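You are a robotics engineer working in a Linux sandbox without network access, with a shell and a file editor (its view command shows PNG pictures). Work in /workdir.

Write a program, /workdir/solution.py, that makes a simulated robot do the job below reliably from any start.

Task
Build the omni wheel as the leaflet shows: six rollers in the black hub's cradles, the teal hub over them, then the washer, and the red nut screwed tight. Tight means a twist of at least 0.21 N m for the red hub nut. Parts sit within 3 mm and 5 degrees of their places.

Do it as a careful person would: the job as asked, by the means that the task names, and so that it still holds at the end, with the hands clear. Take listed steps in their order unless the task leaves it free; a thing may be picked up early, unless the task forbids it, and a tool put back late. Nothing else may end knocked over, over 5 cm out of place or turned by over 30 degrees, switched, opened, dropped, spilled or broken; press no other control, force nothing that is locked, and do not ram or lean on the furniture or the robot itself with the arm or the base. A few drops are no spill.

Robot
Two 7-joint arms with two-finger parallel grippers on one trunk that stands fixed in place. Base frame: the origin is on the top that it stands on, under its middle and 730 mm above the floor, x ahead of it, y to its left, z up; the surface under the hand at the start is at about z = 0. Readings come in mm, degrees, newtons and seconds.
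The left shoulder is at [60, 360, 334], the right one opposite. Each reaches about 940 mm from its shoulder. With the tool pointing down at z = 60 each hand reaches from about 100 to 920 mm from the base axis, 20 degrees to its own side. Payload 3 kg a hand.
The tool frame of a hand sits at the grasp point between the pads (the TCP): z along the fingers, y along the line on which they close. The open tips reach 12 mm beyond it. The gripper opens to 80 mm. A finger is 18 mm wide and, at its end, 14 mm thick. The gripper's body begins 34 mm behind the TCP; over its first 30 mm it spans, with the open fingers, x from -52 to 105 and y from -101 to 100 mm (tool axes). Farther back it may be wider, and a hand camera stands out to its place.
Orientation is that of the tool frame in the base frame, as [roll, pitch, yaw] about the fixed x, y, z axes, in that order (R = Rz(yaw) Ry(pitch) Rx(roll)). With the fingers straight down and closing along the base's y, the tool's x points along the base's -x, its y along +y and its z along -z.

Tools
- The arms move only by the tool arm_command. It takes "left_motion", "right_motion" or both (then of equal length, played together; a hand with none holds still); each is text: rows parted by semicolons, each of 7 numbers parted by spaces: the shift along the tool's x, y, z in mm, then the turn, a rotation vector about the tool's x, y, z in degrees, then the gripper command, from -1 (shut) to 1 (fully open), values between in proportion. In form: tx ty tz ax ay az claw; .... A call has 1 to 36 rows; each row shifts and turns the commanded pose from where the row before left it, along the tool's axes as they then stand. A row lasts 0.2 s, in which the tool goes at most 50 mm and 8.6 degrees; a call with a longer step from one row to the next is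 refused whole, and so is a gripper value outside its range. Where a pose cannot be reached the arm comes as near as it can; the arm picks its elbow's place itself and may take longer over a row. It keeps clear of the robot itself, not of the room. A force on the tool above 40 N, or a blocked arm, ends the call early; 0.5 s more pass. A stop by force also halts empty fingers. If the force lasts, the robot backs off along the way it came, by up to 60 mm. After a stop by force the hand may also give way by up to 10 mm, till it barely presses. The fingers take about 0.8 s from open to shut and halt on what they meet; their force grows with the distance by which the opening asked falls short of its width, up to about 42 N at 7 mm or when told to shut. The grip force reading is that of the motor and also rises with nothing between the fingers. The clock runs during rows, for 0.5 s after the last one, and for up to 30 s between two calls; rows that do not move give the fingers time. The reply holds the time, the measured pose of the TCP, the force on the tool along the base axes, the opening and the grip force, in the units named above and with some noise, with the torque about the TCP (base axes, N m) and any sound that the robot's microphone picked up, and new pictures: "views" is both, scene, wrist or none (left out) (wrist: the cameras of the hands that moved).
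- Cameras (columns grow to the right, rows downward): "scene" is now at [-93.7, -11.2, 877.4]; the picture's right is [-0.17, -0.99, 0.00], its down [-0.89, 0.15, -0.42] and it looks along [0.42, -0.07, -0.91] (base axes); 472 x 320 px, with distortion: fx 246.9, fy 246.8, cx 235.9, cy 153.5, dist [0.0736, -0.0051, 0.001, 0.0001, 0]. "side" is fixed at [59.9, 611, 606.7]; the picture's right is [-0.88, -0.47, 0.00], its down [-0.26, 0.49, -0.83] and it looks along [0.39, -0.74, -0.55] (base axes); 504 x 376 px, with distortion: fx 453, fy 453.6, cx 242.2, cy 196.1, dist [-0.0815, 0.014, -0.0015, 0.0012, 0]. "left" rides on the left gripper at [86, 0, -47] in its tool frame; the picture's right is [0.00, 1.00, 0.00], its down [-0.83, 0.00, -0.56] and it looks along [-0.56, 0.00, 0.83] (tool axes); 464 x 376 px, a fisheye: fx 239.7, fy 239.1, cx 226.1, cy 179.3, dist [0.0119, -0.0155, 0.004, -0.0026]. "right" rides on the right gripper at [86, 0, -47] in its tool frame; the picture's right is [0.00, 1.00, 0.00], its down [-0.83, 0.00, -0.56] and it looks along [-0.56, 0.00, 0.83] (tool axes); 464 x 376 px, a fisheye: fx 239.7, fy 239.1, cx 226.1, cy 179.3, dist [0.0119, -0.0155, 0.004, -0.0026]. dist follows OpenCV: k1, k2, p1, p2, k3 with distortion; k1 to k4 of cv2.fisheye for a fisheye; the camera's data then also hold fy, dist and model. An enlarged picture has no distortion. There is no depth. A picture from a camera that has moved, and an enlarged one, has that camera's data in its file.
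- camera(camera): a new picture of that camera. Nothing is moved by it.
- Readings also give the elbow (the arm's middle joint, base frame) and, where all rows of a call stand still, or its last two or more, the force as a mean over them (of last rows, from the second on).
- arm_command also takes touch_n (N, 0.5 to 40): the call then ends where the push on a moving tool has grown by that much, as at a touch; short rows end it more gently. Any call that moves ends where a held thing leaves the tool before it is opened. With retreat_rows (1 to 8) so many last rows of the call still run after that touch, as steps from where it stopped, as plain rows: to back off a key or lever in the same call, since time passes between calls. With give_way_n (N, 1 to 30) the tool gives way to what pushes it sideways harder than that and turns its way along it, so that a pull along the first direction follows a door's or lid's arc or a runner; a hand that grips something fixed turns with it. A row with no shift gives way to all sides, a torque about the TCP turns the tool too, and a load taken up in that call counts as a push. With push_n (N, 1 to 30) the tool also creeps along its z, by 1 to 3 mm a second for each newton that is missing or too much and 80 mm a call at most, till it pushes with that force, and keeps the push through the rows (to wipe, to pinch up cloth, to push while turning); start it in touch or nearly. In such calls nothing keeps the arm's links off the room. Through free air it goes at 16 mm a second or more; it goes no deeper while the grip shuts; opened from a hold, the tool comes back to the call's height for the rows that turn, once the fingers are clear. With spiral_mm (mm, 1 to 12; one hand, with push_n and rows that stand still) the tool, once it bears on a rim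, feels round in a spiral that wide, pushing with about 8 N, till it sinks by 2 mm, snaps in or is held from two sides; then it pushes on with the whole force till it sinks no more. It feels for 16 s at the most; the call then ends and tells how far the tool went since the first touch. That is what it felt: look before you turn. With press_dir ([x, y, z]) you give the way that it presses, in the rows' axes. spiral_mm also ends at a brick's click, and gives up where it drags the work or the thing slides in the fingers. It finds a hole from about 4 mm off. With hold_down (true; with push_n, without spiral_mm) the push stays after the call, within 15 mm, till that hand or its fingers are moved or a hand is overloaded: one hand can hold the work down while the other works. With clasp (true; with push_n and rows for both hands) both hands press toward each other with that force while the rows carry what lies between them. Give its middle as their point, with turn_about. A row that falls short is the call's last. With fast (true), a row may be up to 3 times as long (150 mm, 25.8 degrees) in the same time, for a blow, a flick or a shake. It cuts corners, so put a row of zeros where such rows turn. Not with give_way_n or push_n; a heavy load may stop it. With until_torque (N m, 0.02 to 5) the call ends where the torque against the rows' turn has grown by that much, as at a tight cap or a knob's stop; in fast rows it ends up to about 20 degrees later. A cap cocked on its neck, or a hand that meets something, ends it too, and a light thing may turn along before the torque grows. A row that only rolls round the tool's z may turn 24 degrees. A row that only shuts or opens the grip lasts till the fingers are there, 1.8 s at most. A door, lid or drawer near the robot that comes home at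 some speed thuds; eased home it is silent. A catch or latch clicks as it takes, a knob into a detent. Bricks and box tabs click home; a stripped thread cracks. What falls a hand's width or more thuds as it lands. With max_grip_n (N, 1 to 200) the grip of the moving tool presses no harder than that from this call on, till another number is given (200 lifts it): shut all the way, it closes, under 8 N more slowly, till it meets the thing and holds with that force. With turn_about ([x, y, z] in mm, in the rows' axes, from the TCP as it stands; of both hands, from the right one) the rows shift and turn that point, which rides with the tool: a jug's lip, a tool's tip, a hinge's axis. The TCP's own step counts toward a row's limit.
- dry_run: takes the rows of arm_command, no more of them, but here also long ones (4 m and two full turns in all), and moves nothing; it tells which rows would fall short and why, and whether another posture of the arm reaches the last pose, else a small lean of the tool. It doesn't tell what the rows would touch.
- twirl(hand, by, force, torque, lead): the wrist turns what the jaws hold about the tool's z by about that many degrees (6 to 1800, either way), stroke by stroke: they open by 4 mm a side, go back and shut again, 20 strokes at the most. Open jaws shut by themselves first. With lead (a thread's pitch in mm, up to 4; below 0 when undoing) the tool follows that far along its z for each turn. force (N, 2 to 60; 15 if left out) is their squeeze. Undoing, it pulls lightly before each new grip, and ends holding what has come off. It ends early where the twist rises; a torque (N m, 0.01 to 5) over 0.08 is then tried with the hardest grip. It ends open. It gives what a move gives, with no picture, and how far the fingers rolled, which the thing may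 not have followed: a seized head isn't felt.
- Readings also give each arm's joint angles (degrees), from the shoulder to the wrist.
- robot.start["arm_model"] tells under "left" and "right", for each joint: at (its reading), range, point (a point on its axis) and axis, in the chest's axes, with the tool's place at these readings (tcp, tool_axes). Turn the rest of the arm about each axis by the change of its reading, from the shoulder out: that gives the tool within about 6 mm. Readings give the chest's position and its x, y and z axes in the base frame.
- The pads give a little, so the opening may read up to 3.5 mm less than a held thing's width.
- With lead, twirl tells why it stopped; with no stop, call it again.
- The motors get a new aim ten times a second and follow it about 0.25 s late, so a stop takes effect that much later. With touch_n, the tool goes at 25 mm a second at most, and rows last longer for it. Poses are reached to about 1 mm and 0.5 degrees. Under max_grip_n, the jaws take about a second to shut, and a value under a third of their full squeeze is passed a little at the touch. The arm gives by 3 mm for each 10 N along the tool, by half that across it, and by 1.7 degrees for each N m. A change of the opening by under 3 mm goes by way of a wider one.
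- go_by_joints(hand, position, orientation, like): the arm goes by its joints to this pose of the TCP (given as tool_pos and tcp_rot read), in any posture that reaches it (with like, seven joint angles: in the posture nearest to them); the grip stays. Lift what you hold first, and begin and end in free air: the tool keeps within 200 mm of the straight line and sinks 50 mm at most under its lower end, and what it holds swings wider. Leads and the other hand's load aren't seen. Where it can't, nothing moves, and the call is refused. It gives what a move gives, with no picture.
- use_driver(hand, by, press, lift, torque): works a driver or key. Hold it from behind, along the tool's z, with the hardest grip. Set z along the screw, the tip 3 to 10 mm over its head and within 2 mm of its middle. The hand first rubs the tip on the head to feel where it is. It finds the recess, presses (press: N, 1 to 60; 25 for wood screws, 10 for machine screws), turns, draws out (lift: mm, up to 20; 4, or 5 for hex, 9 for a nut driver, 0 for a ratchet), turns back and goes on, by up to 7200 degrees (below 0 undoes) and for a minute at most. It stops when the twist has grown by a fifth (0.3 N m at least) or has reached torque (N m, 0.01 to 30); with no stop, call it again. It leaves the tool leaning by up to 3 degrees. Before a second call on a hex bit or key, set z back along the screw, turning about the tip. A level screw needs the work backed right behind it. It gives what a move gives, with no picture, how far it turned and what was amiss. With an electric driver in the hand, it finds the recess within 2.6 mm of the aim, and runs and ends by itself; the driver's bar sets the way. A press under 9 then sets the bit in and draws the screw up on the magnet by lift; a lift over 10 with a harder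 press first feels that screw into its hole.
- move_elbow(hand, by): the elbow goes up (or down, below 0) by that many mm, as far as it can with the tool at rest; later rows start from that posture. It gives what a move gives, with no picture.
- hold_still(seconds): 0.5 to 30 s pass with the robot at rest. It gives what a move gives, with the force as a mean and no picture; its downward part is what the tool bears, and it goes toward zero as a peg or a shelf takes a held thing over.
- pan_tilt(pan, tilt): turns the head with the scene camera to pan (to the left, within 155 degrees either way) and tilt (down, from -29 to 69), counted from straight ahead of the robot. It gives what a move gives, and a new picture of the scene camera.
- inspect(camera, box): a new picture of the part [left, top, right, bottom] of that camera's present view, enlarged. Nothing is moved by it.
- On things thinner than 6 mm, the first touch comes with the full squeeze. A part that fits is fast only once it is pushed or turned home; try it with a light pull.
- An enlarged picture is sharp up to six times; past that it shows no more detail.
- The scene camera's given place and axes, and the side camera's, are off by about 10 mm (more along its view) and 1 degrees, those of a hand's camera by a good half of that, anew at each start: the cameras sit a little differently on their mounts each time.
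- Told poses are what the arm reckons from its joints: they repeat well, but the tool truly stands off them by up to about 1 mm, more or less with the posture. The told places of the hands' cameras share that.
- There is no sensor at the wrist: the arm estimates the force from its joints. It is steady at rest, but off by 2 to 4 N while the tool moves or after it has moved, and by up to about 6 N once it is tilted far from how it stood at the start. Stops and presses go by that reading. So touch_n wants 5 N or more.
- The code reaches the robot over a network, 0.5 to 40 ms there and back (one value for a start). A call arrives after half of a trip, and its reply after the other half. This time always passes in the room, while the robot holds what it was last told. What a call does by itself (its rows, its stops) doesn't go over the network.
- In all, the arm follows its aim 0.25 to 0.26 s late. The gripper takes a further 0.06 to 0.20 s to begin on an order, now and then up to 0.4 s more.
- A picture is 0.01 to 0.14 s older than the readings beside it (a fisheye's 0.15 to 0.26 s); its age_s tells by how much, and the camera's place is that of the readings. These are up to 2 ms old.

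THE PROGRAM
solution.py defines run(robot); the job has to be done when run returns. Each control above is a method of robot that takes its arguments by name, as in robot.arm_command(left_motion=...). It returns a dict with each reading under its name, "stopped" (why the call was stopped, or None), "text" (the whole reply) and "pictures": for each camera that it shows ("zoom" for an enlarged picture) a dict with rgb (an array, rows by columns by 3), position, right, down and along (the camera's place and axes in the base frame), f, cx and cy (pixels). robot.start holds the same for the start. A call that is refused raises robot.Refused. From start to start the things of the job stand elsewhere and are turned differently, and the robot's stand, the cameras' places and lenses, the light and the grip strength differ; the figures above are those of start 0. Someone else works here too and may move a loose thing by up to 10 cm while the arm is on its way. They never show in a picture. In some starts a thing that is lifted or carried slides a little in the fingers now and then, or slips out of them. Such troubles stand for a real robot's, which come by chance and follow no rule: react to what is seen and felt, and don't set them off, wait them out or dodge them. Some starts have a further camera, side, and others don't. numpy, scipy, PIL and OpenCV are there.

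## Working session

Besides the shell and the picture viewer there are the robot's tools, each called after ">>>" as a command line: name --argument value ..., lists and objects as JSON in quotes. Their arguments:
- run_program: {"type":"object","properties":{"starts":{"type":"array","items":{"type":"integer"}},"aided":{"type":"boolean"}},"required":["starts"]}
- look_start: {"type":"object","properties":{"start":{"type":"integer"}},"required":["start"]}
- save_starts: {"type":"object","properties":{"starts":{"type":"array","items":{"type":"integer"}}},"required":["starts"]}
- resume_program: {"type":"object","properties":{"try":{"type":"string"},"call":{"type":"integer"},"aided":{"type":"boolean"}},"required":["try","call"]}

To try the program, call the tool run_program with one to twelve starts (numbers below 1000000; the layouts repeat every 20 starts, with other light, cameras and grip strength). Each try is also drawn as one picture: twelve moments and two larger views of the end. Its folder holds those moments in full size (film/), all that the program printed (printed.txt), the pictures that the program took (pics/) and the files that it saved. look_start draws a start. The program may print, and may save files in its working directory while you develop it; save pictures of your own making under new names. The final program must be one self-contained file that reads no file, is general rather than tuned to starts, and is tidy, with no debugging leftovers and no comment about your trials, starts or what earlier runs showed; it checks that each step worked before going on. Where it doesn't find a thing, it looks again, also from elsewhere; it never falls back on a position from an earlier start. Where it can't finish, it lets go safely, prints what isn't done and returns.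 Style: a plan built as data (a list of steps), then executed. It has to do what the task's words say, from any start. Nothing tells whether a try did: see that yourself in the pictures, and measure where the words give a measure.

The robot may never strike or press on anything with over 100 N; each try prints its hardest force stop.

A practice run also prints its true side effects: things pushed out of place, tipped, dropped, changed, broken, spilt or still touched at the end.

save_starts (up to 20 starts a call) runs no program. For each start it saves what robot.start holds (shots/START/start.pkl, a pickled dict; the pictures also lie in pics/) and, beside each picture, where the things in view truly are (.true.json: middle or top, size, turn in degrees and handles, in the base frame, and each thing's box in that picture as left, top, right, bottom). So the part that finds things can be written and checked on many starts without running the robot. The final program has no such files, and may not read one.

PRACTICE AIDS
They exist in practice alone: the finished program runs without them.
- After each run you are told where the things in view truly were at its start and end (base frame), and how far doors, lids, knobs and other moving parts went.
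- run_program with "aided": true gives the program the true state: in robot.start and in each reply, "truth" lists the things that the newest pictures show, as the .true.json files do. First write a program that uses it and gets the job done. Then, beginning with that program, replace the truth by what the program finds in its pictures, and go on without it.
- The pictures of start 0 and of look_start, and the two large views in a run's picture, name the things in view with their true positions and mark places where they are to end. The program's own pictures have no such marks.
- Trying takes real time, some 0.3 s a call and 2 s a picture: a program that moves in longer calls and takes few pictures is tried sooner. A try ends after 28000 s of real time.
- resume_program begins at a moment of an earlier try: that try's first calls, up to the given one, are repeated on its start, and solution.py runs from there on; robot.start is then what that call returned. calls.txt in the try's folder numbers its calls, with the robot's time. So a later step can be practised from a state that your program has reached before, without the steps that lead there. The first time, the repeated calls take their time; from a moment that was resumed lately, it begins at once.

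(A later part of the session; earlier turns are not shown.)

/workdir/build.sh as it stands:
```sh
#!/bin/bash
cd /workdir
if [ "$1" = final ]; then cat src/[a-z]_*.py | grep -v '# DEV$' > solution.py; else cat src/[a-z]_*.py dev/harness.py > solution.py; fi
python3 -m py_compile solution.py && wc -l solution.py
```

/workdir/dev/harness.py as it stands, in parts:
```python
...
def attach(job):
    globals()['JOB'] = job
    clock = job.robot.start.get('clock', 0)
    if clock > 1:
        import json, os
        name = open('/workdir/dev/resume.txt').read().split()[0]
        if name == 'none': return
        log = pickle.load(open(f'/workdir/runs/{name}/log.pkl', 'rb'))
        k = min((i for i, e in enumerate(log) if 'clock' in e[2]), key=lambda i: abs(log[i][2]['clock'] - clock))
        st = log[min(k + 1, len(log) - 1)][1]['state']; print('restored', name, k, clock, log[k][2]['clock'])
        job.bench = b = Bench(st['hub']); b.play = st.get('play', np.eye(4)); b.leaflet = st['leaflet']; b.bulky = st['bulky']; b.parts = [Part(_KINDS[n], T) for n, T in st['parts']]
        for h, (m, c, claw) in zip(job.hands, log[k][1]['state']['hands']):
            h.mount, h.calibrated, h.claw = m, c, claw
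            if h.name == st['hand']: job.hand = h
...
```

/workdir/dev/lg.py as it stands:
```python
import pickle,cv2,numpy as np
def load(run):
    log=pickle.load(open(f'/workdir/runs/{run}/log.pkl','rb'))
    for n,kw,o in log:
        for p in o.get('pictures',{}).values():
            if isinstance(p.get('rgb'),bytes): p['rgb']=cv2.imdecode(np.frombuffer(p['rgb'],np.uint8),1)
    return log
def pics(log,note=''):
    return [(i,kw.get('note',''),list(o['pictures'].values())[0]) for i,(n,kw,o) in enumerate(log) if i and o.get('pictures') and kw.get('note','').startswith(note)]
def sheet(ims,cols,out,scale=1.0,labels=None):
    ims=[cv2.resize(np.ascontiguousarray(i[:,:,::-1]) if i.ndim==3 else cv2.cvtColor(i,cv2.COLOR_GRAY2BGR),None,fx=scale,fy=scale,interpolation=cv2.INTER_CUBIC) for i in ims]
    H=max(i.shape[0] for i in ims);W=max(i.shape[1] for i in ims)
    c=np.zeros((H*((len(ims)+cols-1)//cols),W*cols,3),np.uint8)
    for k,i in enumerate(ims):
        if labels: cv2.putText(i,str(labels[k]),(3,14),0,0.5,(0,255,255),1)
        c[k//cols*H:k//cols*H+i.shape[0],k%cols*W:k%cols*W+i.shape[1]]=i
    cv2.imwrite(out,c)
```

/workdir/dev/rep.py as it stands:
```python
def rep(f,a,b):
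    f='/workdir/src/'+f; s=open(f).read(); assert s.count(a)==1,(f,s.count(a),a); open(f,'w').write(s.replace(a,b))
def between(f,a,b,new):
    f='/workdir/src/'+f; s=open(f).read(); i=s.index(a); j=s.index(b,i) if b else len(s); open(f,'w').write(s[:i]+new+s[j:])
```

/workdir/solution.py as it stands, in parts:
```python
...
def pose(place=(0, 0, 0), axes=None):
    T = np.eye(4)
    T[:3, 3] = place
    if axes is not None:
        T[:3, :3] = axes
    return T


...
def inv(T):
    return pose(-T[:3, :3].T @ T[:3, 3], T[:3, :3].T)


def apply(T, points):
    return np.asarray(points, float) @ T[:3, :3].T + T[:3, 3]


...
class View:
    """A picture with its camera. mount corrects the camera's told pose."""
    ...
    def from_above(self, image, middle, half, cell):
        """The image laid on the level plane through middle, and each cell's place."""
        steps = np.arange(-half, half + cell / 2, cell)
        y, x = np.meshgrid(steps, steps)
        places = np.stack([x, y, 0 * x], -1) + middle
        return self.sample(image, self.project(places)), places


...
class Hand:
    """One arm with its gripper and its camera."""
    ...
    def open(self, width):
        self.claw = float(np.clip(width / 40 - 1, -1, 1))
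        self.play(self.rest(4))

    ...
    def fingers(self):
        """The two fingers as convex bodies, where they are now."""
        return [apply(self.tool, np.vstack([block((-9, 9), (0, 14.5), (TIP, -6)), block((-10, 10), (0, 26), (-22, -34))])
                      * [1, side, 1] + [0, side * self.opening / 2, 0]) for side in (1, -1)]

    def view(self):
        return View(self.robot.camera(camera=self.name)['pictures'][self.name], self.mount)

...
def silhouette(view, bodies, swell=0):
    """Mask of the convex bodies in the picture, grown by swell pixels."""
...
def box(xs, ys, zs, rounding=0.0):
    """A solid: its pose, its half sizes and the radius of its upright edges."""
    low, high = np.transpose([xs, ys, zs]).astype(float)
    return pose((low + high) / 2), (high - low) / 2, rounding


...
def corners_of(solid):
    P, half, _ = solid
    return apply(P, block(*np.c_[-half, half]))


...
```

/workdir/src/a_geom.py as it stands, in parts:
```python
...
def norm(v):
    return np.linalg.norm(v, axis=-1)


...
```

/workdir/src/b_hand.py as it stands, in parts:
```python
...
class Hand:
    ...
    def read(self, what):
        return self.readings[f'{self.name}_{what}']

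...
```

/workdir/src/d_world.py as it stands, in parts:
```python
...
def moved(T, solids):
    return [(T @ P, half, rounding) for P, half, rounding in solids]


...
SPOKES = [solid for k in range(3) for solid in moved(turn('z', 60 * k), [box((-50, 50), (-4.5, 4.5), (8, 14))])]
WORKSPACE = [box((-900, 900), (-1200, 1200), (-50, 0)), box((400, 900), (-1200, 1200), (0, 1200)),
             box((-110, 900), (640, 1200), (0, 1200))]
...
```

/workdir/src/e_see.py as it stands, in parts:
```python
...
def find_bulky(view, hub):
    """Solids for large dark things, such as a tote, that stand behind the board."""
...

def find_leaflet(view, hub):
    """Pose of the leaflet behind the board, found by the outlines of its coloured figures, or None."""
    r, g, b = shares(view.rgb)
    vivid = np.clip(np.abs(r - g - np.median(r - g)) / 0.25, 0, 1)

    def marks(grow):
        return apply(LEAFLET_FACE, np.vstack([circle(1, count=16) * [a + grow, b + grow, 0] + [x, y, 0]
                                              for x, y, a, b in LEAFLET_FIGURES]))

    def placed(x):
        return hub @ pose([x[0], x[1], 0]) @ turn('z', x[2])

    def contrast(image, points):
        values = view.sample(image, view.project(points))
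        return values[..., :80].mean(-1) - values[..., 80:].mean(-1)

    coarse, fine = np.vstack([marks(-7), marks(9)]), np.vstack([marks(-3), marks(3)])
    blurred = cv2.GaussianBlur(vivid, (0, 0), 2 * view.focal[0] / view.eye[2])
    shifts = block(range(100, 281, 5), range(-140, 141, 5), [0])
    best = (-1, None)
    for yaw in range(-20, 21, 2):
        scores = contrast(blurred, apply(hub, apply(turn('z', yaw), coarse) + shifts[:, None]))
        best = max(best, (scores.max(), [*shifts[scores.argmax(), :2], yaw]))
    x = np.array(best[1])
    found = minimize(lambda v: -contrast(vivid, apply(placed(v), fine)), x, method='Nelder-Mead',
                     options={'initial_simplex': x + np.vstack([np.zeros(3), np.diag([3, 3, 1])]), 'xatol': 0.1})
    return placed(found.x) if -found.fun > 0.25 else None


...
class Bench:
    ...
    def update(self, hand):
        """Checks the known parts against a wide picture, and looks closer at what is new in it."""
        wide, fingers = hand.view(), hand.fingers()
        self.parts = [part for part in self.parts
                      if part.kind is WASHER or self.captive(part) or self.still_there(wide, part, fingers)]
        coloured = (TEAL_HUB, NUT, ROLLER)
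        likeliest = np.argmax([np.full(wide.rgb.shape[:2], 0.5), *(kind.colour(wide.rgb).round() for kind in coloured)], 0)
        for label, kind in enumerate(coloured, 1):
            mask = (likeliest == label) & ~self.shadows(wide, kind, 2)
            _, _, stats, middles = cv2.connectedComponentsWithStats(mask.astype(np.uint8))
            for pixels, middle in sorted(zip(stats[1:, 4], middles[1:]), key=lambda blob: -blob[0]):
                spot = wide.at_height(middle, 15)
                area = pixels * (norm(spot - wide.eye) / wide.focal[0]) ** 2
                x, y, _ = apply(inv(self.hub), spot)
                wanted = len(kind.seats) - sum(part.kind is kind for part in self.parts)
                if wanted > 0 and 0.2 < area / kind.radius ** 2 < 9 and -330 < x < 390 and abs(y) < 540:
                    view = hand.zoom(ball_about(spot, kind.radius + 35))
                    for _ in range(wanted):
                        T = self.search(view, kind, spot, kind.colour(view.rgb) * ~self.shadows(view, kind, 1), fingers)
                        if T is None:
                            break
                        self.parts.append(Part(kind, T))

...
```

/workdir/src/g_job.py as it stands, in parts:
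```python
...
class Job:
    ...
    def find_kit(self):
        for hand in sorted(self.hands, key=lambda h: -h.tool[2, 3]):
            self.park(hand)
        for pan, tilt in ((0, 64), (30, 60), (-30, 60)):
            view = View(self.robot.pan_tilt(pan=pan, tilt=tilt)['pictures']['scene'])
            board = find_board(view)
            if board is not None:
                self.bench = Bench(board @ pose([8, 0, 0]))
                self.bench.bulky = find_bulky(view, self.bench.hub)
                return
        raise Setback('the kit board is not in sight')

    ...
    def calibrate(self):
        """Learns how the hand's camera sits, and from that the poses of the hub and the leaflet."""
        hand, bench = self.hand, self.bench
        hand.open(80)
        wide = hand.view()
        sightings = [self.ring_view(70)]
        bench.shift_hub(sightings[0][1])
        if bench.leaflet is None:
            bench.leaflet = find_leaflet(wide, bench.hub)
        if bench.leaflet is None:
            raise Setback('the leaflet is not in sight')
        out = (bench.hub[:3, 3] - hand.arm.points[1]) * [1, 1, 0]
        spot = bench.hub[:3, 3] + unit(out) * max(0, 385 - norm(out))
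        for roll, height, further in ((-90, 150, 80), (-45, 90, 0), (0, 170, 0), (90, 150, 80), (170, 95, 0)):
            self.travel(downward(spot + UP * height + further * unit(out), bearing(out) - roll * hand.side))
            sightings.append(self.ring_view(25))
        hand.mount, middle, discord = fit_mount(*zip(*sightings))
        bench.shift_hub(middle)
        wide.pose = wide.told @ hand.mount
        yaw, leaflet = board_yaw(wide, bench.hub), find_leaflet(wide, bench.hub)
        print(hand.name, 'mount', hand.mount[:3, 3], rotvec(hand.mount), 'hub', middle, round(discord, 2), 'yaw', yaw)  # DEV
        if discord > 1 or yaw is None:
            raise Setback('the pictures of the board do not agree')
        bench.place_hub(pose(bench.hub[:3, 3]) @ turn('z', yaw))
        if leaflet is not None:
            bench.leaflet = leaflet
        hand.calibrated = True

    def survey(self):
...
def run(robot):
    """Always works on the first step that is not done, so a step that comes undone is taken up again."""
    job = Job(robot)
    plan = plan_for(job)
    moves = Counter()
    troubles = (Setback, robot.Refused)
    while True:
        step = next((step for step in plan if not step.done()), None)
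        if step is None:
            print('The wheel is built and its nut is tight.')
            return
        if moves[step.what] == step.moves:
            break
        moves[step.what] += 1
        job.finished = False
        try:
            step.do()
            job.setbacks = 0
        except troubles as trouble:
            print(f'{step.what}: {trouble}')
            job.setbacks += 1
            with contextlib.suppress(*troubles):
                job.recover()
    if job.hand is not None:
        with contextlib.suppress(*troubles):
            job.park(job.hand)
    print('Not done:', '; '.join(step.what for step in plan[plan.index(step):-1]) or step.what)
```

View /tmp/v.png

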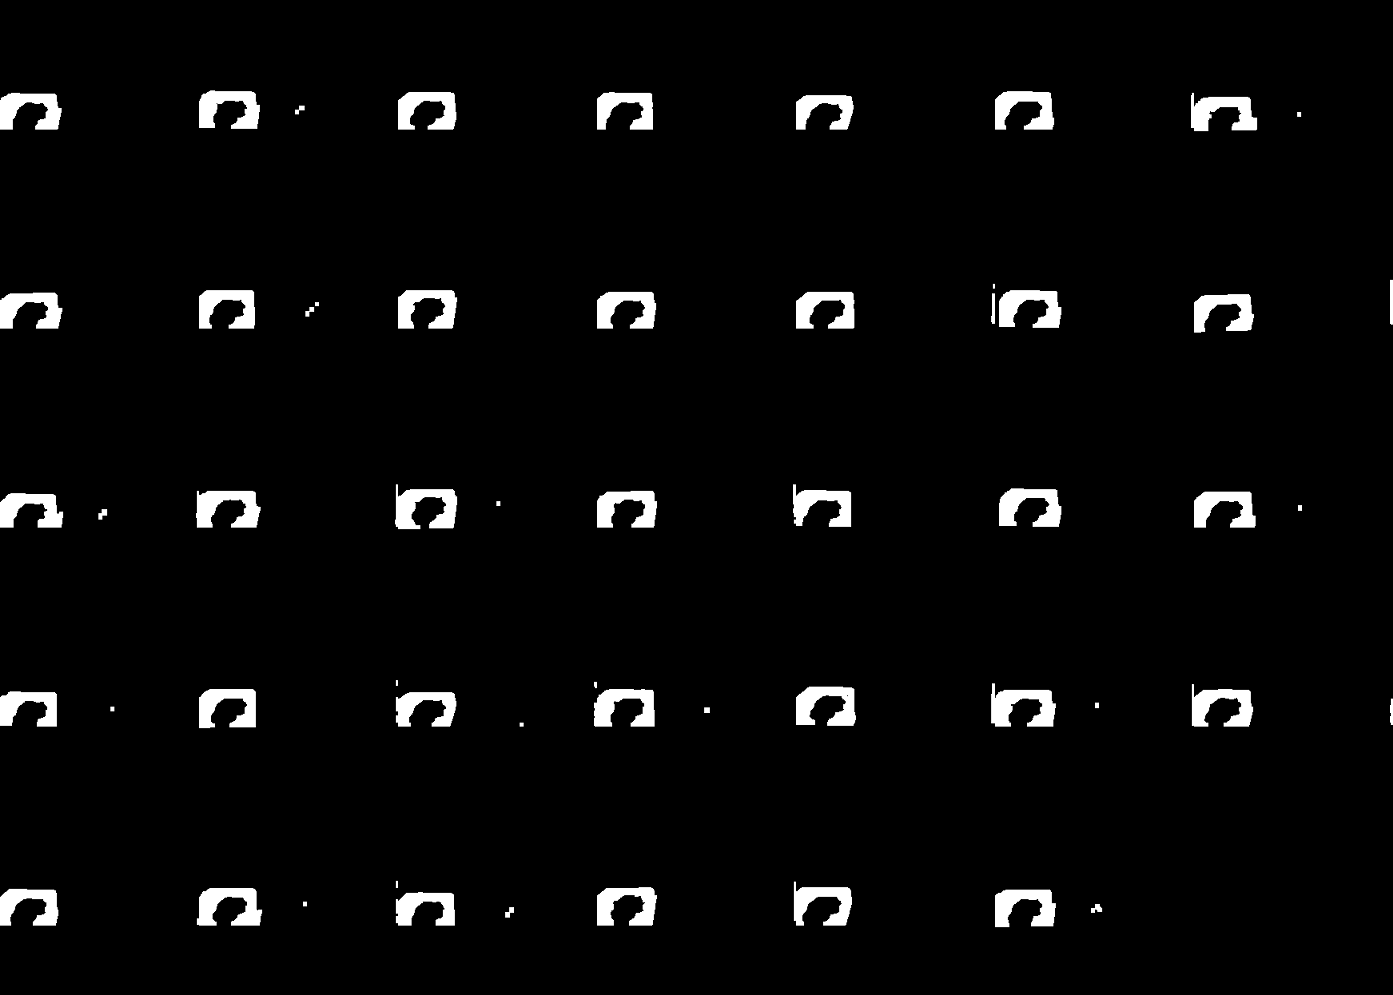

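```bash
cd /workdir && cat > /tmp/q3.py <<'E'
import sys,json,glob,os,pickle; sys.path.insert(0,'/workdir/dev')
import lg,numpy as np,cv2
out=[]
for r in sorted(os.listdir('runs')):
    if not os.path.exists(f'runs/{r}/log.pkl') or int(r[:3])<20: continue
    log=pickle.load(open(f'runs/{r}/log.pkl','rb'))
    if log[0][2]['clock']>1: continue
    for hi,name in enumerate(('left','right')):
        k=[i for i,(n,kw,o) in enumerate(log) if n=='camera' and kw['camera']==name]
        if not k: continue
        p=log[k[0]][2]['pictures'][name]
        if isinstance(p['rgb'],bytes): p['rgb']=cv2.imdecode(np.frombuffer(p['rgb'],np.uint8),1)
        st=[kw['state'] for n,kw,_ in log[k[0]:] if kw.get('state') and kw['state']['hands'][hi][1]]
        if not st: continue
        out.append((r,name,p,st[0]['hands'][hi][0],st[0]['hub'],st[0]['leaflet']))
pickle.dump(out,open('/tmp/wides.pkl','wb')); print(len(out))
E
python3 /tmp/q3.py; cat > /tmp/q5.py <<'E'
import sys,pickle; sys.path.insert(0,'/workdir'); sys.path.insert(0,'/workdir/dev')
from solution import *
import lg
def find_bulky2(view, hub):
    level, places = view.from_above(view.rgb.max(-1), apply(hub, [200, 0, 0]), 620, 5.0)
    near = apply(inv(hub), places)
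    behind = (near[..., 0] > 105) & (near[..., 0] < 390) & (level > 0)
    mask = (behind & (level < 0.55 * np.median(level[behind]))).astype(np.uint8)
    mask = cv2.morphologyEx(mask, cv2.MORPH_OPEN, np.ones((5, 5), np.uint8))
    count, labels, stats, _ = cv2.connectedComponentsWithStats(mask)
    solids = []
    for label in 1 + np.flatnonzero(stats[1:, 4] * 25 > 12000):
        blob = labels == label
        rows, columns = (np.flatnonzero(n > 0.4 * n.max()) for n in (blob.sum(1), blob.sum(0)))
        core = near[np.ix_(rows, columns)][blob[np.ix_(rows, columns)]]
        low, high = np.percentile(core, (0.5, 99.5), axis=0)
        solids.append(box((low[0], high[0]), (low[1], high[1]), (0, 95)))
    return solids, np.where(mask>0,255,level*0.6).astype(np.uint8)[90:175]
ims=[]
for r,name,p,mount,hub,leaf in pickle.load(open('/tmp/wides.pkl','rb')):
    v=View(p,mount)
    n,m=find_bulky2(v,hub); ims.append(m)
    new=[np.r_[c.min(0)[:2],c.max(0)[:2]].round() for s in n for c in [corners_of(s)]]
    print(r,name,new)
print('true 147 -575 387 -265')
lg.sheet(ims,5,'/tmp/v.png',1.2)
E
python3 /tmp/q5.py
```

```text
66
023_start7 left [array([ 148., -580.,  219., -270.])]
027_start99 left [array([ 148., -565.,  358., -280.])]
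036_start1003 left [array([ 150., -425.,  375., -275.])]
036_start1003 right [array([ 150., -620.,  235., -255.]), array([245., 185., 390., 275.])]
036_start1010 left [array([ 150., -595.,  390., -270.])]
036_start1010 right [array([ 150., -620.,  275., -225.])]
036_start1013 left [array([ 154., -615.,  224., -280.])]
036_start1013 right [array([ 152., -620.,  223., -280.])]
036_start1016 left [array([ 150., -600.,  381., -270.])]
036_start1016 right [array([ 147., -620.,  263., -250.])]
037_start1002 left [array([ 150., -585.,  231., -270.]), array([ 245., -295.,  385., -195.]), array([250., 235., 390., 335.])]
037_start1002 right [array([ 151., -620.,  283., -215.])]
037_start1007 left [array([ 149., -620.,  229., -275.])]
037_start1007 right [array([ 151., -620.,  271., -275.])]
037_start1008 left [array([ 153., -416.,  388., -270.])]
037_start1008 right [array([ 150., -620.,  245., -270.])]
037_start1009 left [array([ 152., -360.,  237., -275.])]
037_start1009 right [array([ 150., -620.,  276., -280.])]
037_start1012 left [array([ 152., -620.,  235., -275.])]
037_start1012 right [array([ 149., -620.,  254., -270.])]
037_start1015 left [array([ 150., -620.,  255., -270.])]
037_start1015 right [array([ 152., -620.,  238., -270.])]
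037_start1018 left [array([ 147., -620.,  352., -275.])]
037_start1018 right [array([ 150., -620.,  265., -252.])]
037_start1020 left [array([ 146., -620.,  223., -270.]), array([ 233., -311.,  373., -215.])]
037_start1020 right [array([ 144., -620.,  229., -275.])]
039_start1022 left [array([ 151., -620.,  251., -270.])]
039_start1022 right [array([ 146., -620.,  247., -270.])]
039_start1027 left [array([ 151., -575.,  226., -270.])]
039_start1027 right [array([ 150., -620.,  226., -270.])]
039_start1029 left [array([ 148., -603.,  219., -275.])]
039_start1029 right [array([ 150., -620.,  280., -245.]), array([245., 190., 385., 285.])]
039_start1032 left [array([ 151., -610.,  361., -280.])]
039_start1032 right [array([ 150., -620.,  280., -230.])]
039_start1035 left [array([ 153., -421.,  388., -270.])]
039_start1035 right [array([ 147., -621.,  278., -226.])]
039_start1038 left [array([ 148., -620.,  238., -270.])]
039_start1038 right [array([ 151., -620.,  387., -250.])]
040_start1021 left [array([ 154., -615.,  359., -270.])]
040_start1021 right [array([ 152., -620.,  244., -260.]), array([244., 180., 389., 276.])]
040_start1024 left [array([ 149., -620.,  244., -270.])]
040_start1024 right [array([ 150., -620.,  276., -249.])]
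040_start1030 left [array([ 150., -605.,  360., -270.])]
040_start1030 right [array([ 149., -620.,  230., -270.])]
040_start1033 left [array([ 150., -620.,  225., -280.])]
040_start1033 right [array([ 150., -620.,  226., -270.])]
040_start1034 left [array([ 150., -580.,  225., -270.])]
040_start1034 right [array([ 151., -620.,  237., -270.])]
040_start1036 left [array([ 147., -600.,  368., -270.])]
040_start1036 right [array([ 150., -620.,  276., -235.])]
040_start1039 left [array([ 148., -615.,  234., -275.]), array([ 219., -265.,  359., -175.]), array([221., 240., 356., 330.])]
040_start1039 right [array([ 151., -620.,  256., -270.])]
040_start1043 left [array([ 149., -606.,  224., -270.]), array([ 234., -320.,  389., -210.]), array([241., 230., 386., 335.])]
040_start1043 right [array([ 151., -620.,  256., -245.])]
042_start1040 left [array([ 151., -555.,  217., -270.])]
042_start1040 right [array([ 149., -620.,  229., -260.]), array([241., 170., 381., 260.])]
042_start1045 left [array([ 150., -615.,  246., -265.])]
042_start1045 right [array([ 143., -471.,  373., -280.]), array([ 234., -191.,  379., -100.]), array([237., 329., 377., 420.])]
042_start1046 left [array([ 147., -570.,  223., -270.]), array([ 223., -276.,  363., -185.])]
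042_start1046 right [array([ 156., -620.,  387., -254.])]
042_start1049 left [array([ 150., -620.,  235., -275.])]
042_start1049 right [array([ 152., -620.,  297., -275.])]
042_start1051 left [array([ 147., -620.,  233., -275.]), array([237., 234., 372., 334.])]
042_start1051 right [array([ 150., -620.,  245., -270.]), array([275., 210., 385., 325.])]
042_start1057 left [array([ 148., -580.,  363., -275.])]
042_start1057 right [array([ 150., -620.,  250., -255.])]
true 147 -575 387 -265
```

View /tmp/v.png

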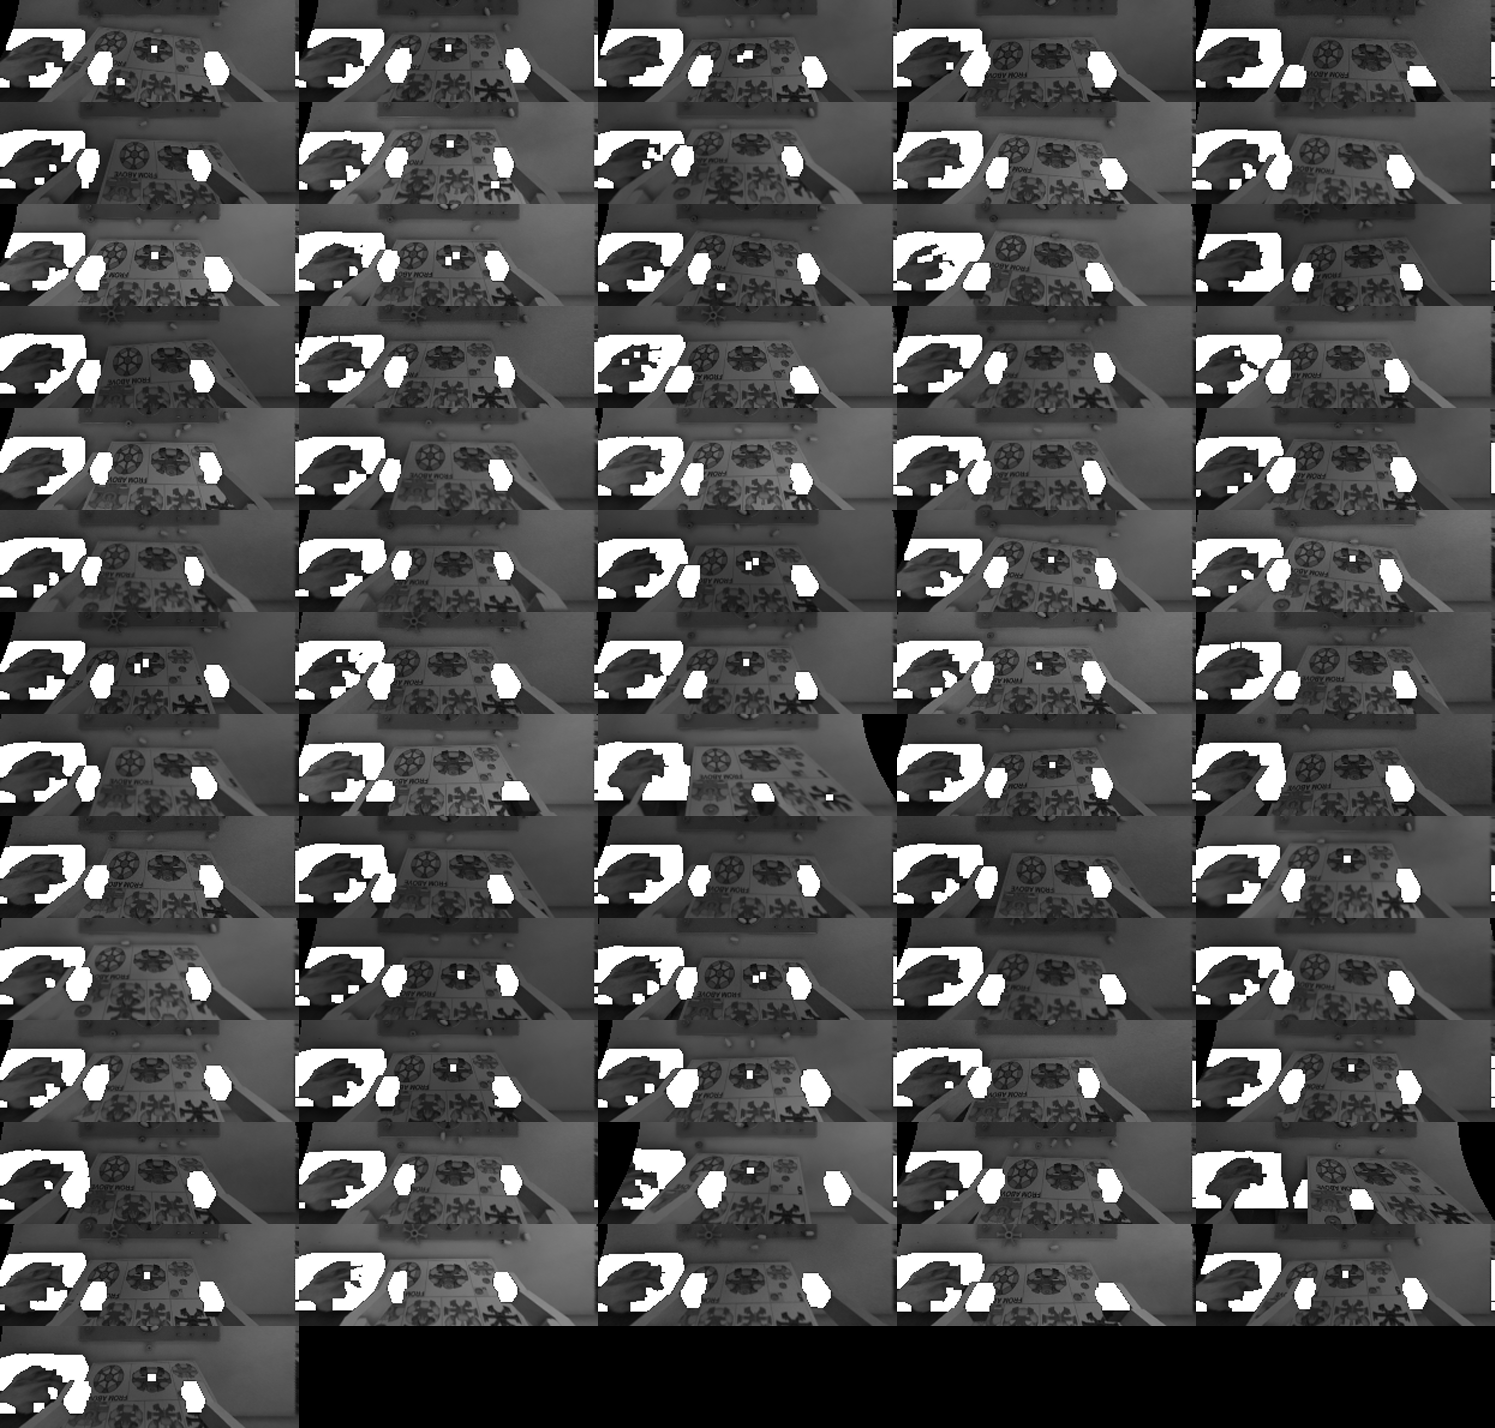

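```bash
cd /workdir && cat > /tmp/e.py <<'E'
import sys; sys.path.insert(0,'/workdir/dev')
from rep import *
between('e_see.py','def find_bulky','def find_leaflet','''def find_bulky(view, hub, screens):
    """Solids for large dark things, such as a tote, that stand between the board and the wall."""
    level, places = view.from_above(view.rgb.max(-1) * ~silhouette(view, screens, 10), apply(hub, [200, 0, 0]), 620, 5.0)
    near = apply(inv(hub), places)
    behind = (near[..., 0] > 105) & (near[..., 0] < WALL) & (level > 0)
    mask = (behind & (level < 0.55 * np.median(level[behind]))).astype(np.uint8)
    mask = cv2.morphologyEx(mask, cv2.MORPH_OPEN, np.ones((5, 5), np.uint8))
    count, labels, stats, _ = cv2.connectedComponentsWithStats(mask)
    solids = []
    for label in 1 + np.flatnonzero(stats[1:, 4] * 25 > 12000):
        low, high = np.percentile(near[labels == label], (0.5, 99.5), axis=0)
        solids.append(box((low[0] - 12, WALL), (low[1] - 18, high[1] + 18), (0, 95)))
    return moved(hub, solids)


''')
rep('d_world.py','''WORKSPACE = [box((-900, 900), (-1200, 1200), (-50, 0)), box((400, 900), (-1200, 1200), (0, 1200)),''','''WALL = 400.0
WORKSPACE = [box((-900, 900), (-1200, 1200), (-50, 0)), box((WALL, 900), (-1200, 1200), (0, 1200)),''')
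rep('g_job.py','''                self.bench.bulky = find_bulky(view, self.bench.hub)
''','')
rep('g_job.py','''        wide = hand.view()
        sightings''','''        wide, fingers = hand.view(), hand.fingers()
        sightings''')
rep('g_job.py','''        if leaflet is not None:
            bench.leaflet = leaflet
''','''        if leaflet is not None:
            bench.leaflet = leaflet
        bench.bulky = bench.bulky or find_bulky(wide, bench.hub, fingers)
''')
E
python3 /tmp/e.py; ./build.sh; cat > /tmp/q5.py <<'E'
import sys,pickle; sys.path.insert(0,'/workdir'); sys.path.insert(0,'/workdir/dev')
from solution import *
for r,name,p,mount,hub,leaf in pickle.load(open('/tmp/wides.pkl','rb')):
    v=View(p,mount)
    c=pose([86,0,-47],np.array([[0,1,0],[-.83,0,-.56],[-.56,0,.83]]).T)
    class H: tool=v.told@inv(c); opening=80
    n=find_bulky(v,hub,Hand.fingers(H))
    print(r,name,[np.r_[c.min(0)[:2],c.max(0)[:2]].round().tolist() for s in n for c in [apply(inv(hub),corners_of(s))]])
print('true 147 -575 387 -265')
E
python3 /tmp/q5.py
```

```text
2051 solution.py
023_start7 left [[136.0, -612.0, 400.0, -252.0]]
027_start99 left [[136.0, -603.0, 400.0, -252.0]]
036_start1003 left [[138.0, -623.0, 400.0, -252.0]]
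036_start1003 right [[138.0, -638.0, 400.0, -252.0]]
036_start1010 left [[138.0, -638.0, 400.0, -252.0]]
036_start1010 right [[128.0, -638.0, 400.0, -252.0]]
036_start1013 left [[142.0, -638.0, 400.0, -257.0]]
036_start1013 right [[140.0, -638.0, 400.0, -262.0]]
036_start1016 left [[138.0, -638.0, 400.0, -252.0]]
036_start1016 right [[129.0, -639.0, 400.0, -252.0]]
037_start1002 left [[138.0, -618.0, 400.0, -252.0]]
037_start1002 right [[135.0, -638.0, 400.0, -252.0]]
037_start1007 left [[137.0, -638.0, 400.0, -252.0]]
037_start1007 right [[134.0, -638.0, 400.0, -247.0]]
037_start1008 left [[136.0, -623.0, 400.0, -252.0]]
037_start1008 right [[133.0, -638.0, 400.0, -247.0]]
037_start1009 left [[140.0, -468.0, 400.0, -252.0]]
037_start1009 right [[138.0, -638.0, 400.0, -247.0]]
037_start1012 left [[140.0, -638.0, 400.0, -252.0]]
037_start1012 right [[137.0, -638.0, 400.0, -252.0]]
037_start1015 left [[138.0, -638.0, 400.0, -252.0]]
037_start1015 right [[135.0, -638.0, 400.0, -252.0]]
037_start1018 left [[134.0, -638.0, 400.0, -252.0]]
037_start1018 right [[133.0, -638.0, 400.0, -247.0]]
037_start1020 left [[134.0, -639.0, 400.0, -252.0]]
037_start1020 right [[132.0, -638.0, 400.0, -252.0]]
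039_start1022 left [[139.0, -638.0, 400.0, -252.0]]
039_start1022 right [[133.0, -639.0, 400.0, -242.0]]
039_start1027 left [[139.0, -608.0, 400.0, -252.0]]
039_start1027 right [[138.0, -638.0, 400.0, -252.0]]
039_start1029 left [[136.0, -638.0, 400.0, -252.0]]
039_start1029 right [[137.0, -638.0, 400.0, -249.0]]
039_start1032 left [[139.0, -638.0, 400.0, -252.0]]
039_start1032 right [[138.0, -638.0, 400.0, -252.0]]
039_start1035 left [[140.0, -638.0, 400.0, -252.0]]
039_start1035 right [[128.0, -639.0, 400.0, -252.0]]
039_start1038 left [[135.0, -638.0, 400.0, -252.0]]
039_start1038 right [[135.0, -638.0, 400.0, -225.0]]
040_start1021 left [[142.0, -638.0, 400.0, -252.0]]
040_start1021 right [[140.0, -638.0, 400.0, -252.0]]
040_start1024 left [[137.0, -638.0, 400.0, -252.0]]
040_start1024 right [[131.0, -638.0, 400.0, -245.0]]
040_start1030 left [[137.0, -638.0, 400.0, -252.0]]
040_start1030 right [[132.0, -638.0, 400.0, -252.0]]
040_start1033 left [[138.0, -638.0, 400.0, -257.0]]
040_start1033 right [[138.0, -638.0, 400.0, -250.0]]
040_start1034 left [[138.0, -613.0, 400.0, -252.0]]
040_start1034 right [[135.0, -638.0, 400.0, -252.0]]
040_start1036 left [[135.0, -638.0, 400.0, -252.0]]
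040_start1036 right [[138.0, -638.0, 400.0, -252.0]]
040_start1039 left [[136.0, -638.0, 400.0, -253.0]]
040_start1039 right [[139.0, -638.0, 400.0, -242.0]]
040_start1043 left [[137.0, -638.0, 400.0, -252.0]]
040_start1043 right [[134.0, -638.0, 400.0, -252.0]]
042_start1040 left [[139.0, -593.0, 400.0, -252.0]]
042_start1040 right [[131.0, -638.0, 400.0, -252.0]]
042_start1045 left [[138.0, -638.0, 400.0, -247.0]]
042_start1045 right [[131.0, -539.0, 400.0, -247.0]]
042_start1046 left [[135.0, -603.0, 400.0, -252.0]]
042_start1046 right [[139.0, -638.0, 400.0, -141.0]]
042_start1049 left [[138.0, -638.0, 400.0, -252.0]]
042_start1049 right [[140.0, -638.0, 400.0, -252.0]]
042_start1051 left [[135.0, -638.0, 400.0, -252.0]]
042_start1051 right [[138.0, -638.0, 400.0, -243.0]]
042_start1057 left [[136.0, -613.0, 400.0, -252.0]]
042_start1057 right [[132.0, -638.0, 400.0, -241.0]]
true 147 -575 387 -265
```

```bash
cd /workdir && python3 - <<'E'
s=open('dev/harness.py').read()
a=s.index("        log = pickle.load(open(f'/workdir/runs/{name}/log.pkl'"); b=s.index("        st = log[min(k + 1")
s=s[:a]+'''        best = None
        for r in sorted(os.listdir('/workdir/runs')):
            if r.startswith(name) and os.path.exists(f'/workdir/runs/{r}/log.pkl'):
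                L = pickle.load(open(f'/workdir/runs/{r}/log.pkl', 'rb'))
                for i, e in enumerate(L):
                    if i and 'clock' in e[2] and 'left_tool_pos' in e[2]:
                        d = abs(e[2]['clock'] - clock) + norm(np.array(e[2]['left_tool_pos']) - job.robot.start['left_tool_pos']) + norm(np.array(e[2]['right_tool_pos']) - job.robot.start['right_tool_pos'])
                        if best is None or d < best[0]: best = (d, r, L, i)
        _, name, log, k = best
'''+s[b:]
open('dev/harness.py','w').write(s)
E
echo 042 > dev/resume.txt; ./build.sh
```

```text
2058 solution.py
```

>>> resume_program --try "042_start1046" --call 417 --aided true

```text
start 1046: the program ran to its end; ended at 1027 s after 171 calls; force stops 0; side effects: none; picture: runs/044_start1046/film.png
truly, at the start (base frame, mm): orange roller middle [451.0, -41.0, 10.0], turned -35.0 degrees; orange roller middle [440.0, 114.0, 10.0], turned 144.0 degrees; orange roller middle [375.0, 189.0, 18.0], turned -37.0 degrees; orange roller middle [444.0, 356.0, 10.0], turned 52.0 degrees; orange roller middle [440.0, 171.0, 10.0], turned -146.0 degrees; orange roller middle [223.0, 14.0, 18.0], turned 54.0 degrees; teal upper hub middle [192.0, -100.0, 13.0], turned 103.0 degrees; steel hub washer middle [368.0, -165.0, 19.0], turned -90.0 degrees; red hub nut middle [453.0, 50.0, 7.0], turned 46.0 degrees; leaflet middle [601.0, 127.0, 133.0], turned -92.0 degrees; orange club t-shirt middle [586.0, -350.0, 39.0], its own corners (two of the hem, then the upper outer ends) [[667.0, -354.0, 6.0], [591.0, -372.0, 5.0], [570.0, -251.0, 5.0], [647.0, -423.0, 7.0]], the middle of its top edge [494.0, -297.0, 6.0], 17% lying open; gray shirt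 tote middle [595.0, -340.0, 43.0], turned 90.0 degrees; black lower hub middle [328.0, 80.0, 31.0], turned -90.0 degrees; omni wheel kit board middle [320.0, 80.0, 12.0], turned -90.0 degrees
truly, at the end (base frame, mm): orange roller middle [365.0, 102.0, 19.0], turned -61.0 degrees; orange roller middle [328.0, 40.0, 19.0], turned 180.0 degrees; orange roller middle [329.0, 124.0, 19.0], turned 0.0 degrees; orange roller middle [292.0, 61.0, 19.0], turned -60.0 degrees; orange roller middle [292.0, 102.0, 19.0], turned -121.0 degrees; orange roller middle [365.0, 60.0, 19.0], turned 60.0 degrees; teal upper hub middle [328.0, 82.0, 29.0], turned 90.0 degrees; steel hub washer middle [328.0, 82.0, 38.0], turned -90.0 degrees; red hub nut middle [328.0, 82.0, 46.0], turned -7.0 degrees
lowered 1 picks 2 cpu 11 {'restored 042_start1046 417 738.6 738.6': 1, 'the nut is not seen well in the fingers': 1, 'The wheel is built and its nut is tight.': 1}
```

>>> resume_program --try "042_start1057" --call 322 --aided true

```text
start 1057: the program ran to its end; ended at 677 s after 122 calls; force stops 0; side effects: none; picture: runs/045_start1057/film.png
truly, at the start (base frame, mm): orange roller middle [288.0, 173.0, 18.0], turned 103.0 degrees; orange roller middle [229.0, 228.0, 18.0], turned -5.0 degrees; orange roller middle [241.0, 122.0, 18.0], turned 86.0 degrees; orange roller middle [455.0, 259.0, 10.0], turned 17.0 degrees; orange roller middle [260.0, 389.0, 10.0], turned -4.0 degrees; orange roller middle [429.0, 384.0, 10.0], turned 19.0 degrees; teal upper hub middle [269.0, -76.0, 16.0], turned -175.0 degrees; steel hub washer middle [368.0, -165.0, 19.0], turned -90.0 degrees; red hub nut middle [446.0, 80.0, 7.0], turned 143.0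 degrees; leaflet middle [601.0, 61.0, 133.0], turned -88.0 degrees; orange club t-shirt middle [586.0, -350.0, 39.0], its own corners (two of the hem, then the upper outer ends) [[667.0, -354.0, 6.0], [591.0, -372.0, 5.0], [570.0, -251.0, 5.0], [647.0, -423.0, 7.0]], the middle of its top edge [494.0, -297.0, 6.0], 17% lying open; gray shirt tote middle [595.0, -340.0, 43.0], turned 90.0 degrees; black lower hub middle [328.0, 80.0, 31.0], turned -90.0 degrees; omni wheel kit board middle [320.0, 80.0, 12.0], turned -90.0 degrees
truly, at the end (base frame, mm): orange roller middle [364.0, 59.0, 19.0], turned 59.0 degrees; orange roller middle [328.0, 122.0, 19.0], turned 0.0 degrees; orange roller middle [292.0, 101.0, 19.0], turned 60.0 degrees; orange roller middle [328.0, 38.0, 19.0], turned -1.0 degrees; orange roller middle [292.0, 60.0, 19.0], turned -60.0 degrees; orange roller middle [364.0, 101.0, 19.0], turned -61.0 degrees; teal upper hub middle [328.0, 80.0, 29.0], turned -150.0 degrees; steel hub washer middle [328.0, 80.0, 38.0], turned -90.0 degrees; red hub nut middle [328.0, 80.0, 46.0], turned 117.0 degrees
lowered 1 picks 1 cpu 6 {'restored 042_start1057 322 471.2 471.2': 1, 'The wheel is built and its nut is tight.': 1}
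```

>>> resume_program --try "042_start1040" --call 405 --aided true

```text
start 1040: the program ran to its end; ended at 943 s after 147 calls; force stops 0; side effects: none; picture: runs/046_start1040/film.png
truly, at the start (base frame, mm): orange roller middle [452.0, -11.0, 10.0], turned 75.0 degrees; orange roller middle [234.0, 137.0, 18.0], turned -9.0 degrees; orange roller middle [325.0, 146.0, 18.0], turned -109.0 degrees; orange roller middle [340.0, -165.0, 18.0], turned -143.0 degrees; orange roller middle [446.0, 65.0, 10.0], turned -102.0 degrees; orange roller middle [248.0, 185.0, 18.0], turned -130.0 degrees; teal upper hub middle [238.0, -215.0, 16.0], turned -8.0 degrees; steel hub washer middle [368.0, -315.0, 19.0], turned -90.0 degrees; red hub nut middle [426.0, -98.0, 12.0], turned -119.0 degrees; leaflet middle [586.0, -72.0, 133.0], turned -92.0 degrees; orange club t-shirt middle [586.0, -500.0, 39.0], its own corners (two of the hem, then the upper outer ends) [[667.0, -505.0, 6.0], [591.0, -523.0, 5.0], [570.0, -402.0, 5.0], [647.0, -573.0, 7.0]], the middle of its top edge [494.0, -447.0, 6.0], 17% lying open; gray shirt tote middle [595.0, -490.0, 43.0], turned 90.0 degrees; black lower hub middle [328.0, -70.0, 31.0], turned -90.0 degrees; omni wheel kit board middle [320.0, -70.0, 12.0], turned -90.0 degrees
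truly, at the end (base frame, mm): orange roller middle [292.0, -49.0, 19.0], turned 59.0 degrees; orange roller middle [364.0, -49.0, 19.0], turned -60.0 degrees; orange roller middle [291.0, -91.0, 19.0], turned 119.0 degrees; orange roller middle [363.0, -91.0, 19.0], turned -121.0 degrees; orange roller middle [327.0, -112.0, 19.0], turned 179.0 degrees; orange roller middle [328.0, -28.0, 19.0], turned -180.0 degrees; teal upper hub middle [328.0, -70.0, 29.0], turned -31.0 degrees; steel hub washer middle [327.0, -70.0, 38.0], turned -74.0 degrees; red hub nut middle [328.0, -70.0, 46.0], turned -7.0 degrees
lowered 1 picks 1 cpu 8 {'restored 042_start1040 405 702.1 702.1': 1, 'The wheel is built and its nut is tight.': 1}
```

```bash
cd /workdir && cut -c1-220 runs/044_start1046/debug.txt | head -40; python3 - <<'E'
import sys; sys.path.insert(0,'/workdir/dev')
from rep import *
rep('g_job.py','troubles = (Setback, robot.Refused)','troubles = (Setback, robot.Refused, ValueError, cv2.error)')
E
echo none > dev/resume.txt; ./build.sh
```

```text
restored 042_start1046 417 738.6 738.6
   ring off [-0.51 -0.24  7.76]
   seen nut [353.1  63.9  21.4] yaw -0.7 tilt 2.9 | err [ -1.9  -4.1 -12.6] true yaw 47.0 tilt 16 z [22.0, 45.0]
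[7] survey t=745 cpu=3: 9 parts, 8 seated
   [10] close nut [356.8  66.4  34.1] yaw -11.5 tilt 16.0 share 0.63 | err [ 1.8 -1.6  0.1] true yaw 47.0 tilt 16 z [22.0, 45.0]
plan left nut [356.83  66.43  34.14] cost 4.4 lean [6.3] grip 2.0 38.0
   [14] close nut [354.3  66.2  34. ] yaw -16.9 tilt 15.4 share 0.72 | err [-0.7 -1.8 -0. ] true yaw 47.0 tilt 16 z [22.0, 45.0]
   [17] close nut [355.2  65.7  34.5] yaw -15.0 tilt 17.5 share 0.96 | err [ 0.2 -2.3  0.5] true yaw 47.0 tilt 16 z [22.0, 45.0]
   gripped 27.1 17.8
   [22] held nut [356.1  60.7  70.9] yaw -21.1 tilt 20.7 share 0.55 | err [-1.9 -0.3 -2.1] true yaw 49.0 tilt 18 z [61.0, 85.0] in hand [-1.61  0.69 15.12] axis [-23.   -1.8 -52.4]
   [22] held nut [357.3  60.7  71.6] yaw 4.9 tilt 21.9 share 0.50 | err [-0.7 -0.3 -1.4] true yaw 49.0 tilt 18 z [61.0, 85.0] in hand [-0.48  0.69 14.36] axis [-24.   -1.1 -52. ]
red nut on the thread: the nut is not seen well in the fingers
   [25] held nut [248.8 -88.2  50. ] yaw -44.0 tilt 9.5 share 0.63 | err [ 2.8 -4.2  1. ] true yaw 17.0 tilt 4 z [41.0, 57.0] in hand [ 4.07  2.15 11.02] axis [-26.3  -6.  -50.6]
   ring off [ 0.19 -0.4   8.47]
   seen nut [246.8 -84.2  14.6] yaw -45.2 tilt 0.0 | err [ 2.8 -4.2 -0.4] true yaw 16.0 tilt 0 z [8.0, 21.0]
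[36] survey t=794 cpu=8: 9 parts, 8 seated
plan left nut [246.85 -84.21  14.55] cost 0.0 lean [0.] grip 0.0 38.0
   [40] close nut [244.  -81.8  14.4] yaw -50.8 tilt 0.4 share 0.87 | err [ 0.  -1.8 -0.6] true yaw 16.0 tilt 0 z [8.0, 21.0]
   gripped 27.1 17.7
   [45] held nut [242.4 -81.9  54.3] yaw -51.2 tilt 0.4 share 0.98 | err [-0.6 -0.9  0.3] true yaw 16.0 tilt 0 z [48.0, 61.0] in hand [ 0.49 -0.52  9.44] axis [ -0.3   0.1 -57.3]
   hub [327.69  79.67   8.35] play [0. 0.] 0.0 0.0
   [49] held nut [327.5  79.7  84. ] yaw -46.0 tilt 0.2 share 0.92 | err [-0.5 -1.3  0. ] true yaw 22.0 tilt 1 z [77.0, 90.0] in hand [ 0.81 -0.57  9.28] axis [ -0.3  -0.1 -57.3]
   [51] arm_command stopped: stopped in row 13 (left hand): touch
   lowered [0.1  0.49] [ 0.1  -0.11 -0.44] [0.9, -0.3, 1.7] lean [0.31] feeler 0.0 0 0
   [54] seated nut [327.2  79.8  54.3] yaw -1.6 tilt 0.8 share 0.90 | err [-0.8 -1.2  0.3] true yaw 23.0 tilt 0 z [47.0, 60.0]
   hub [328.18  81.4    7.71] play [0. 0.] 0.0 0.0
   [65] nut nut [328.1  81.   54. ] yaw -0.6 tilt 0.4 share 0.96 | err [ 0.1  0.  -0. ] true yaw 23.0 tilt 0 z [47.0, 60.0]
    take 62.9 j7 -163.7 op 27.1 21.3 F [0.3, 2.0, 0.1] nut 23.0 [328.0, 81.0, 54.0] hub -90.0 0
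    take 62.4 j7 -157.7 op 27.1 22.1 F [0.3, 0.7, -1.3] nut 84.0 [328.0, 81.0, 53.0] hub -90.0 0
    take 60.9 j7 -156.0 op 27.1 21.1 F [0.1, -1.0, -0.7] nut 143.0 [328.0, 81.0, 52.0] hub -90.0 0
    take 59.9 j7 -155.6 op 27.1 21.1 F [-1.1, 1.1, -1.5] nut -155.0 [328.0, 81.0, 51.0] hub -90.0 0
    take 59.5 j7 -156.0 op 27.1 21.7 F [-0.7, -0.1, 0.4] nut -95.0 [328.0, 82.0, 50.0] hub -90.0 0
    take 57.2 j7 -155.7 op 27.1 21.2 F [0.1, 0.2, 0.8] nut -36.0 [327.0, 81.0, 49.0] hub -90.0 0
    take 56.0 j7 -155.4 op 27.1 21.7 F [1.1, 1.0, 1.2] nut 28.0 [328.0, 82.0, 48.0] hub -90.0 0
    take 55.8 j7 -103.9 op 26.7 36.3 F [0.2, -0.6, 0.6] nut -75.0 [328.0, 82.0, 47.0] hub -90.0 0
    take 55.4 j7 -51.4 op 26.7 36.6 F [2.2, 0.8, 0.9] nut 165.0 [328.0, 82.0, 47.0] hub -90.0 0
    felt False
    take 55.4 j7 -177.1 op 27.1 22.0 F [-0.4, 1.3, 0.1] nut 147.0 [328.0, 82.0, 47.0] hub -90.0 0
    take 55.2 j7 -102.1 op 26.7 37.0 F [-1.4, 1.3, 0.8] nut 21.0 [328.0, 82.0, 46.0] hub -90.0 0
    take 55.5 j7 -50.7 op 26.7 37.0 F [0.9, 1.9, 1.2] nut -5.0 [328.0, 81.0, 46.0] hub -91.0 0
2058 solution.py
```

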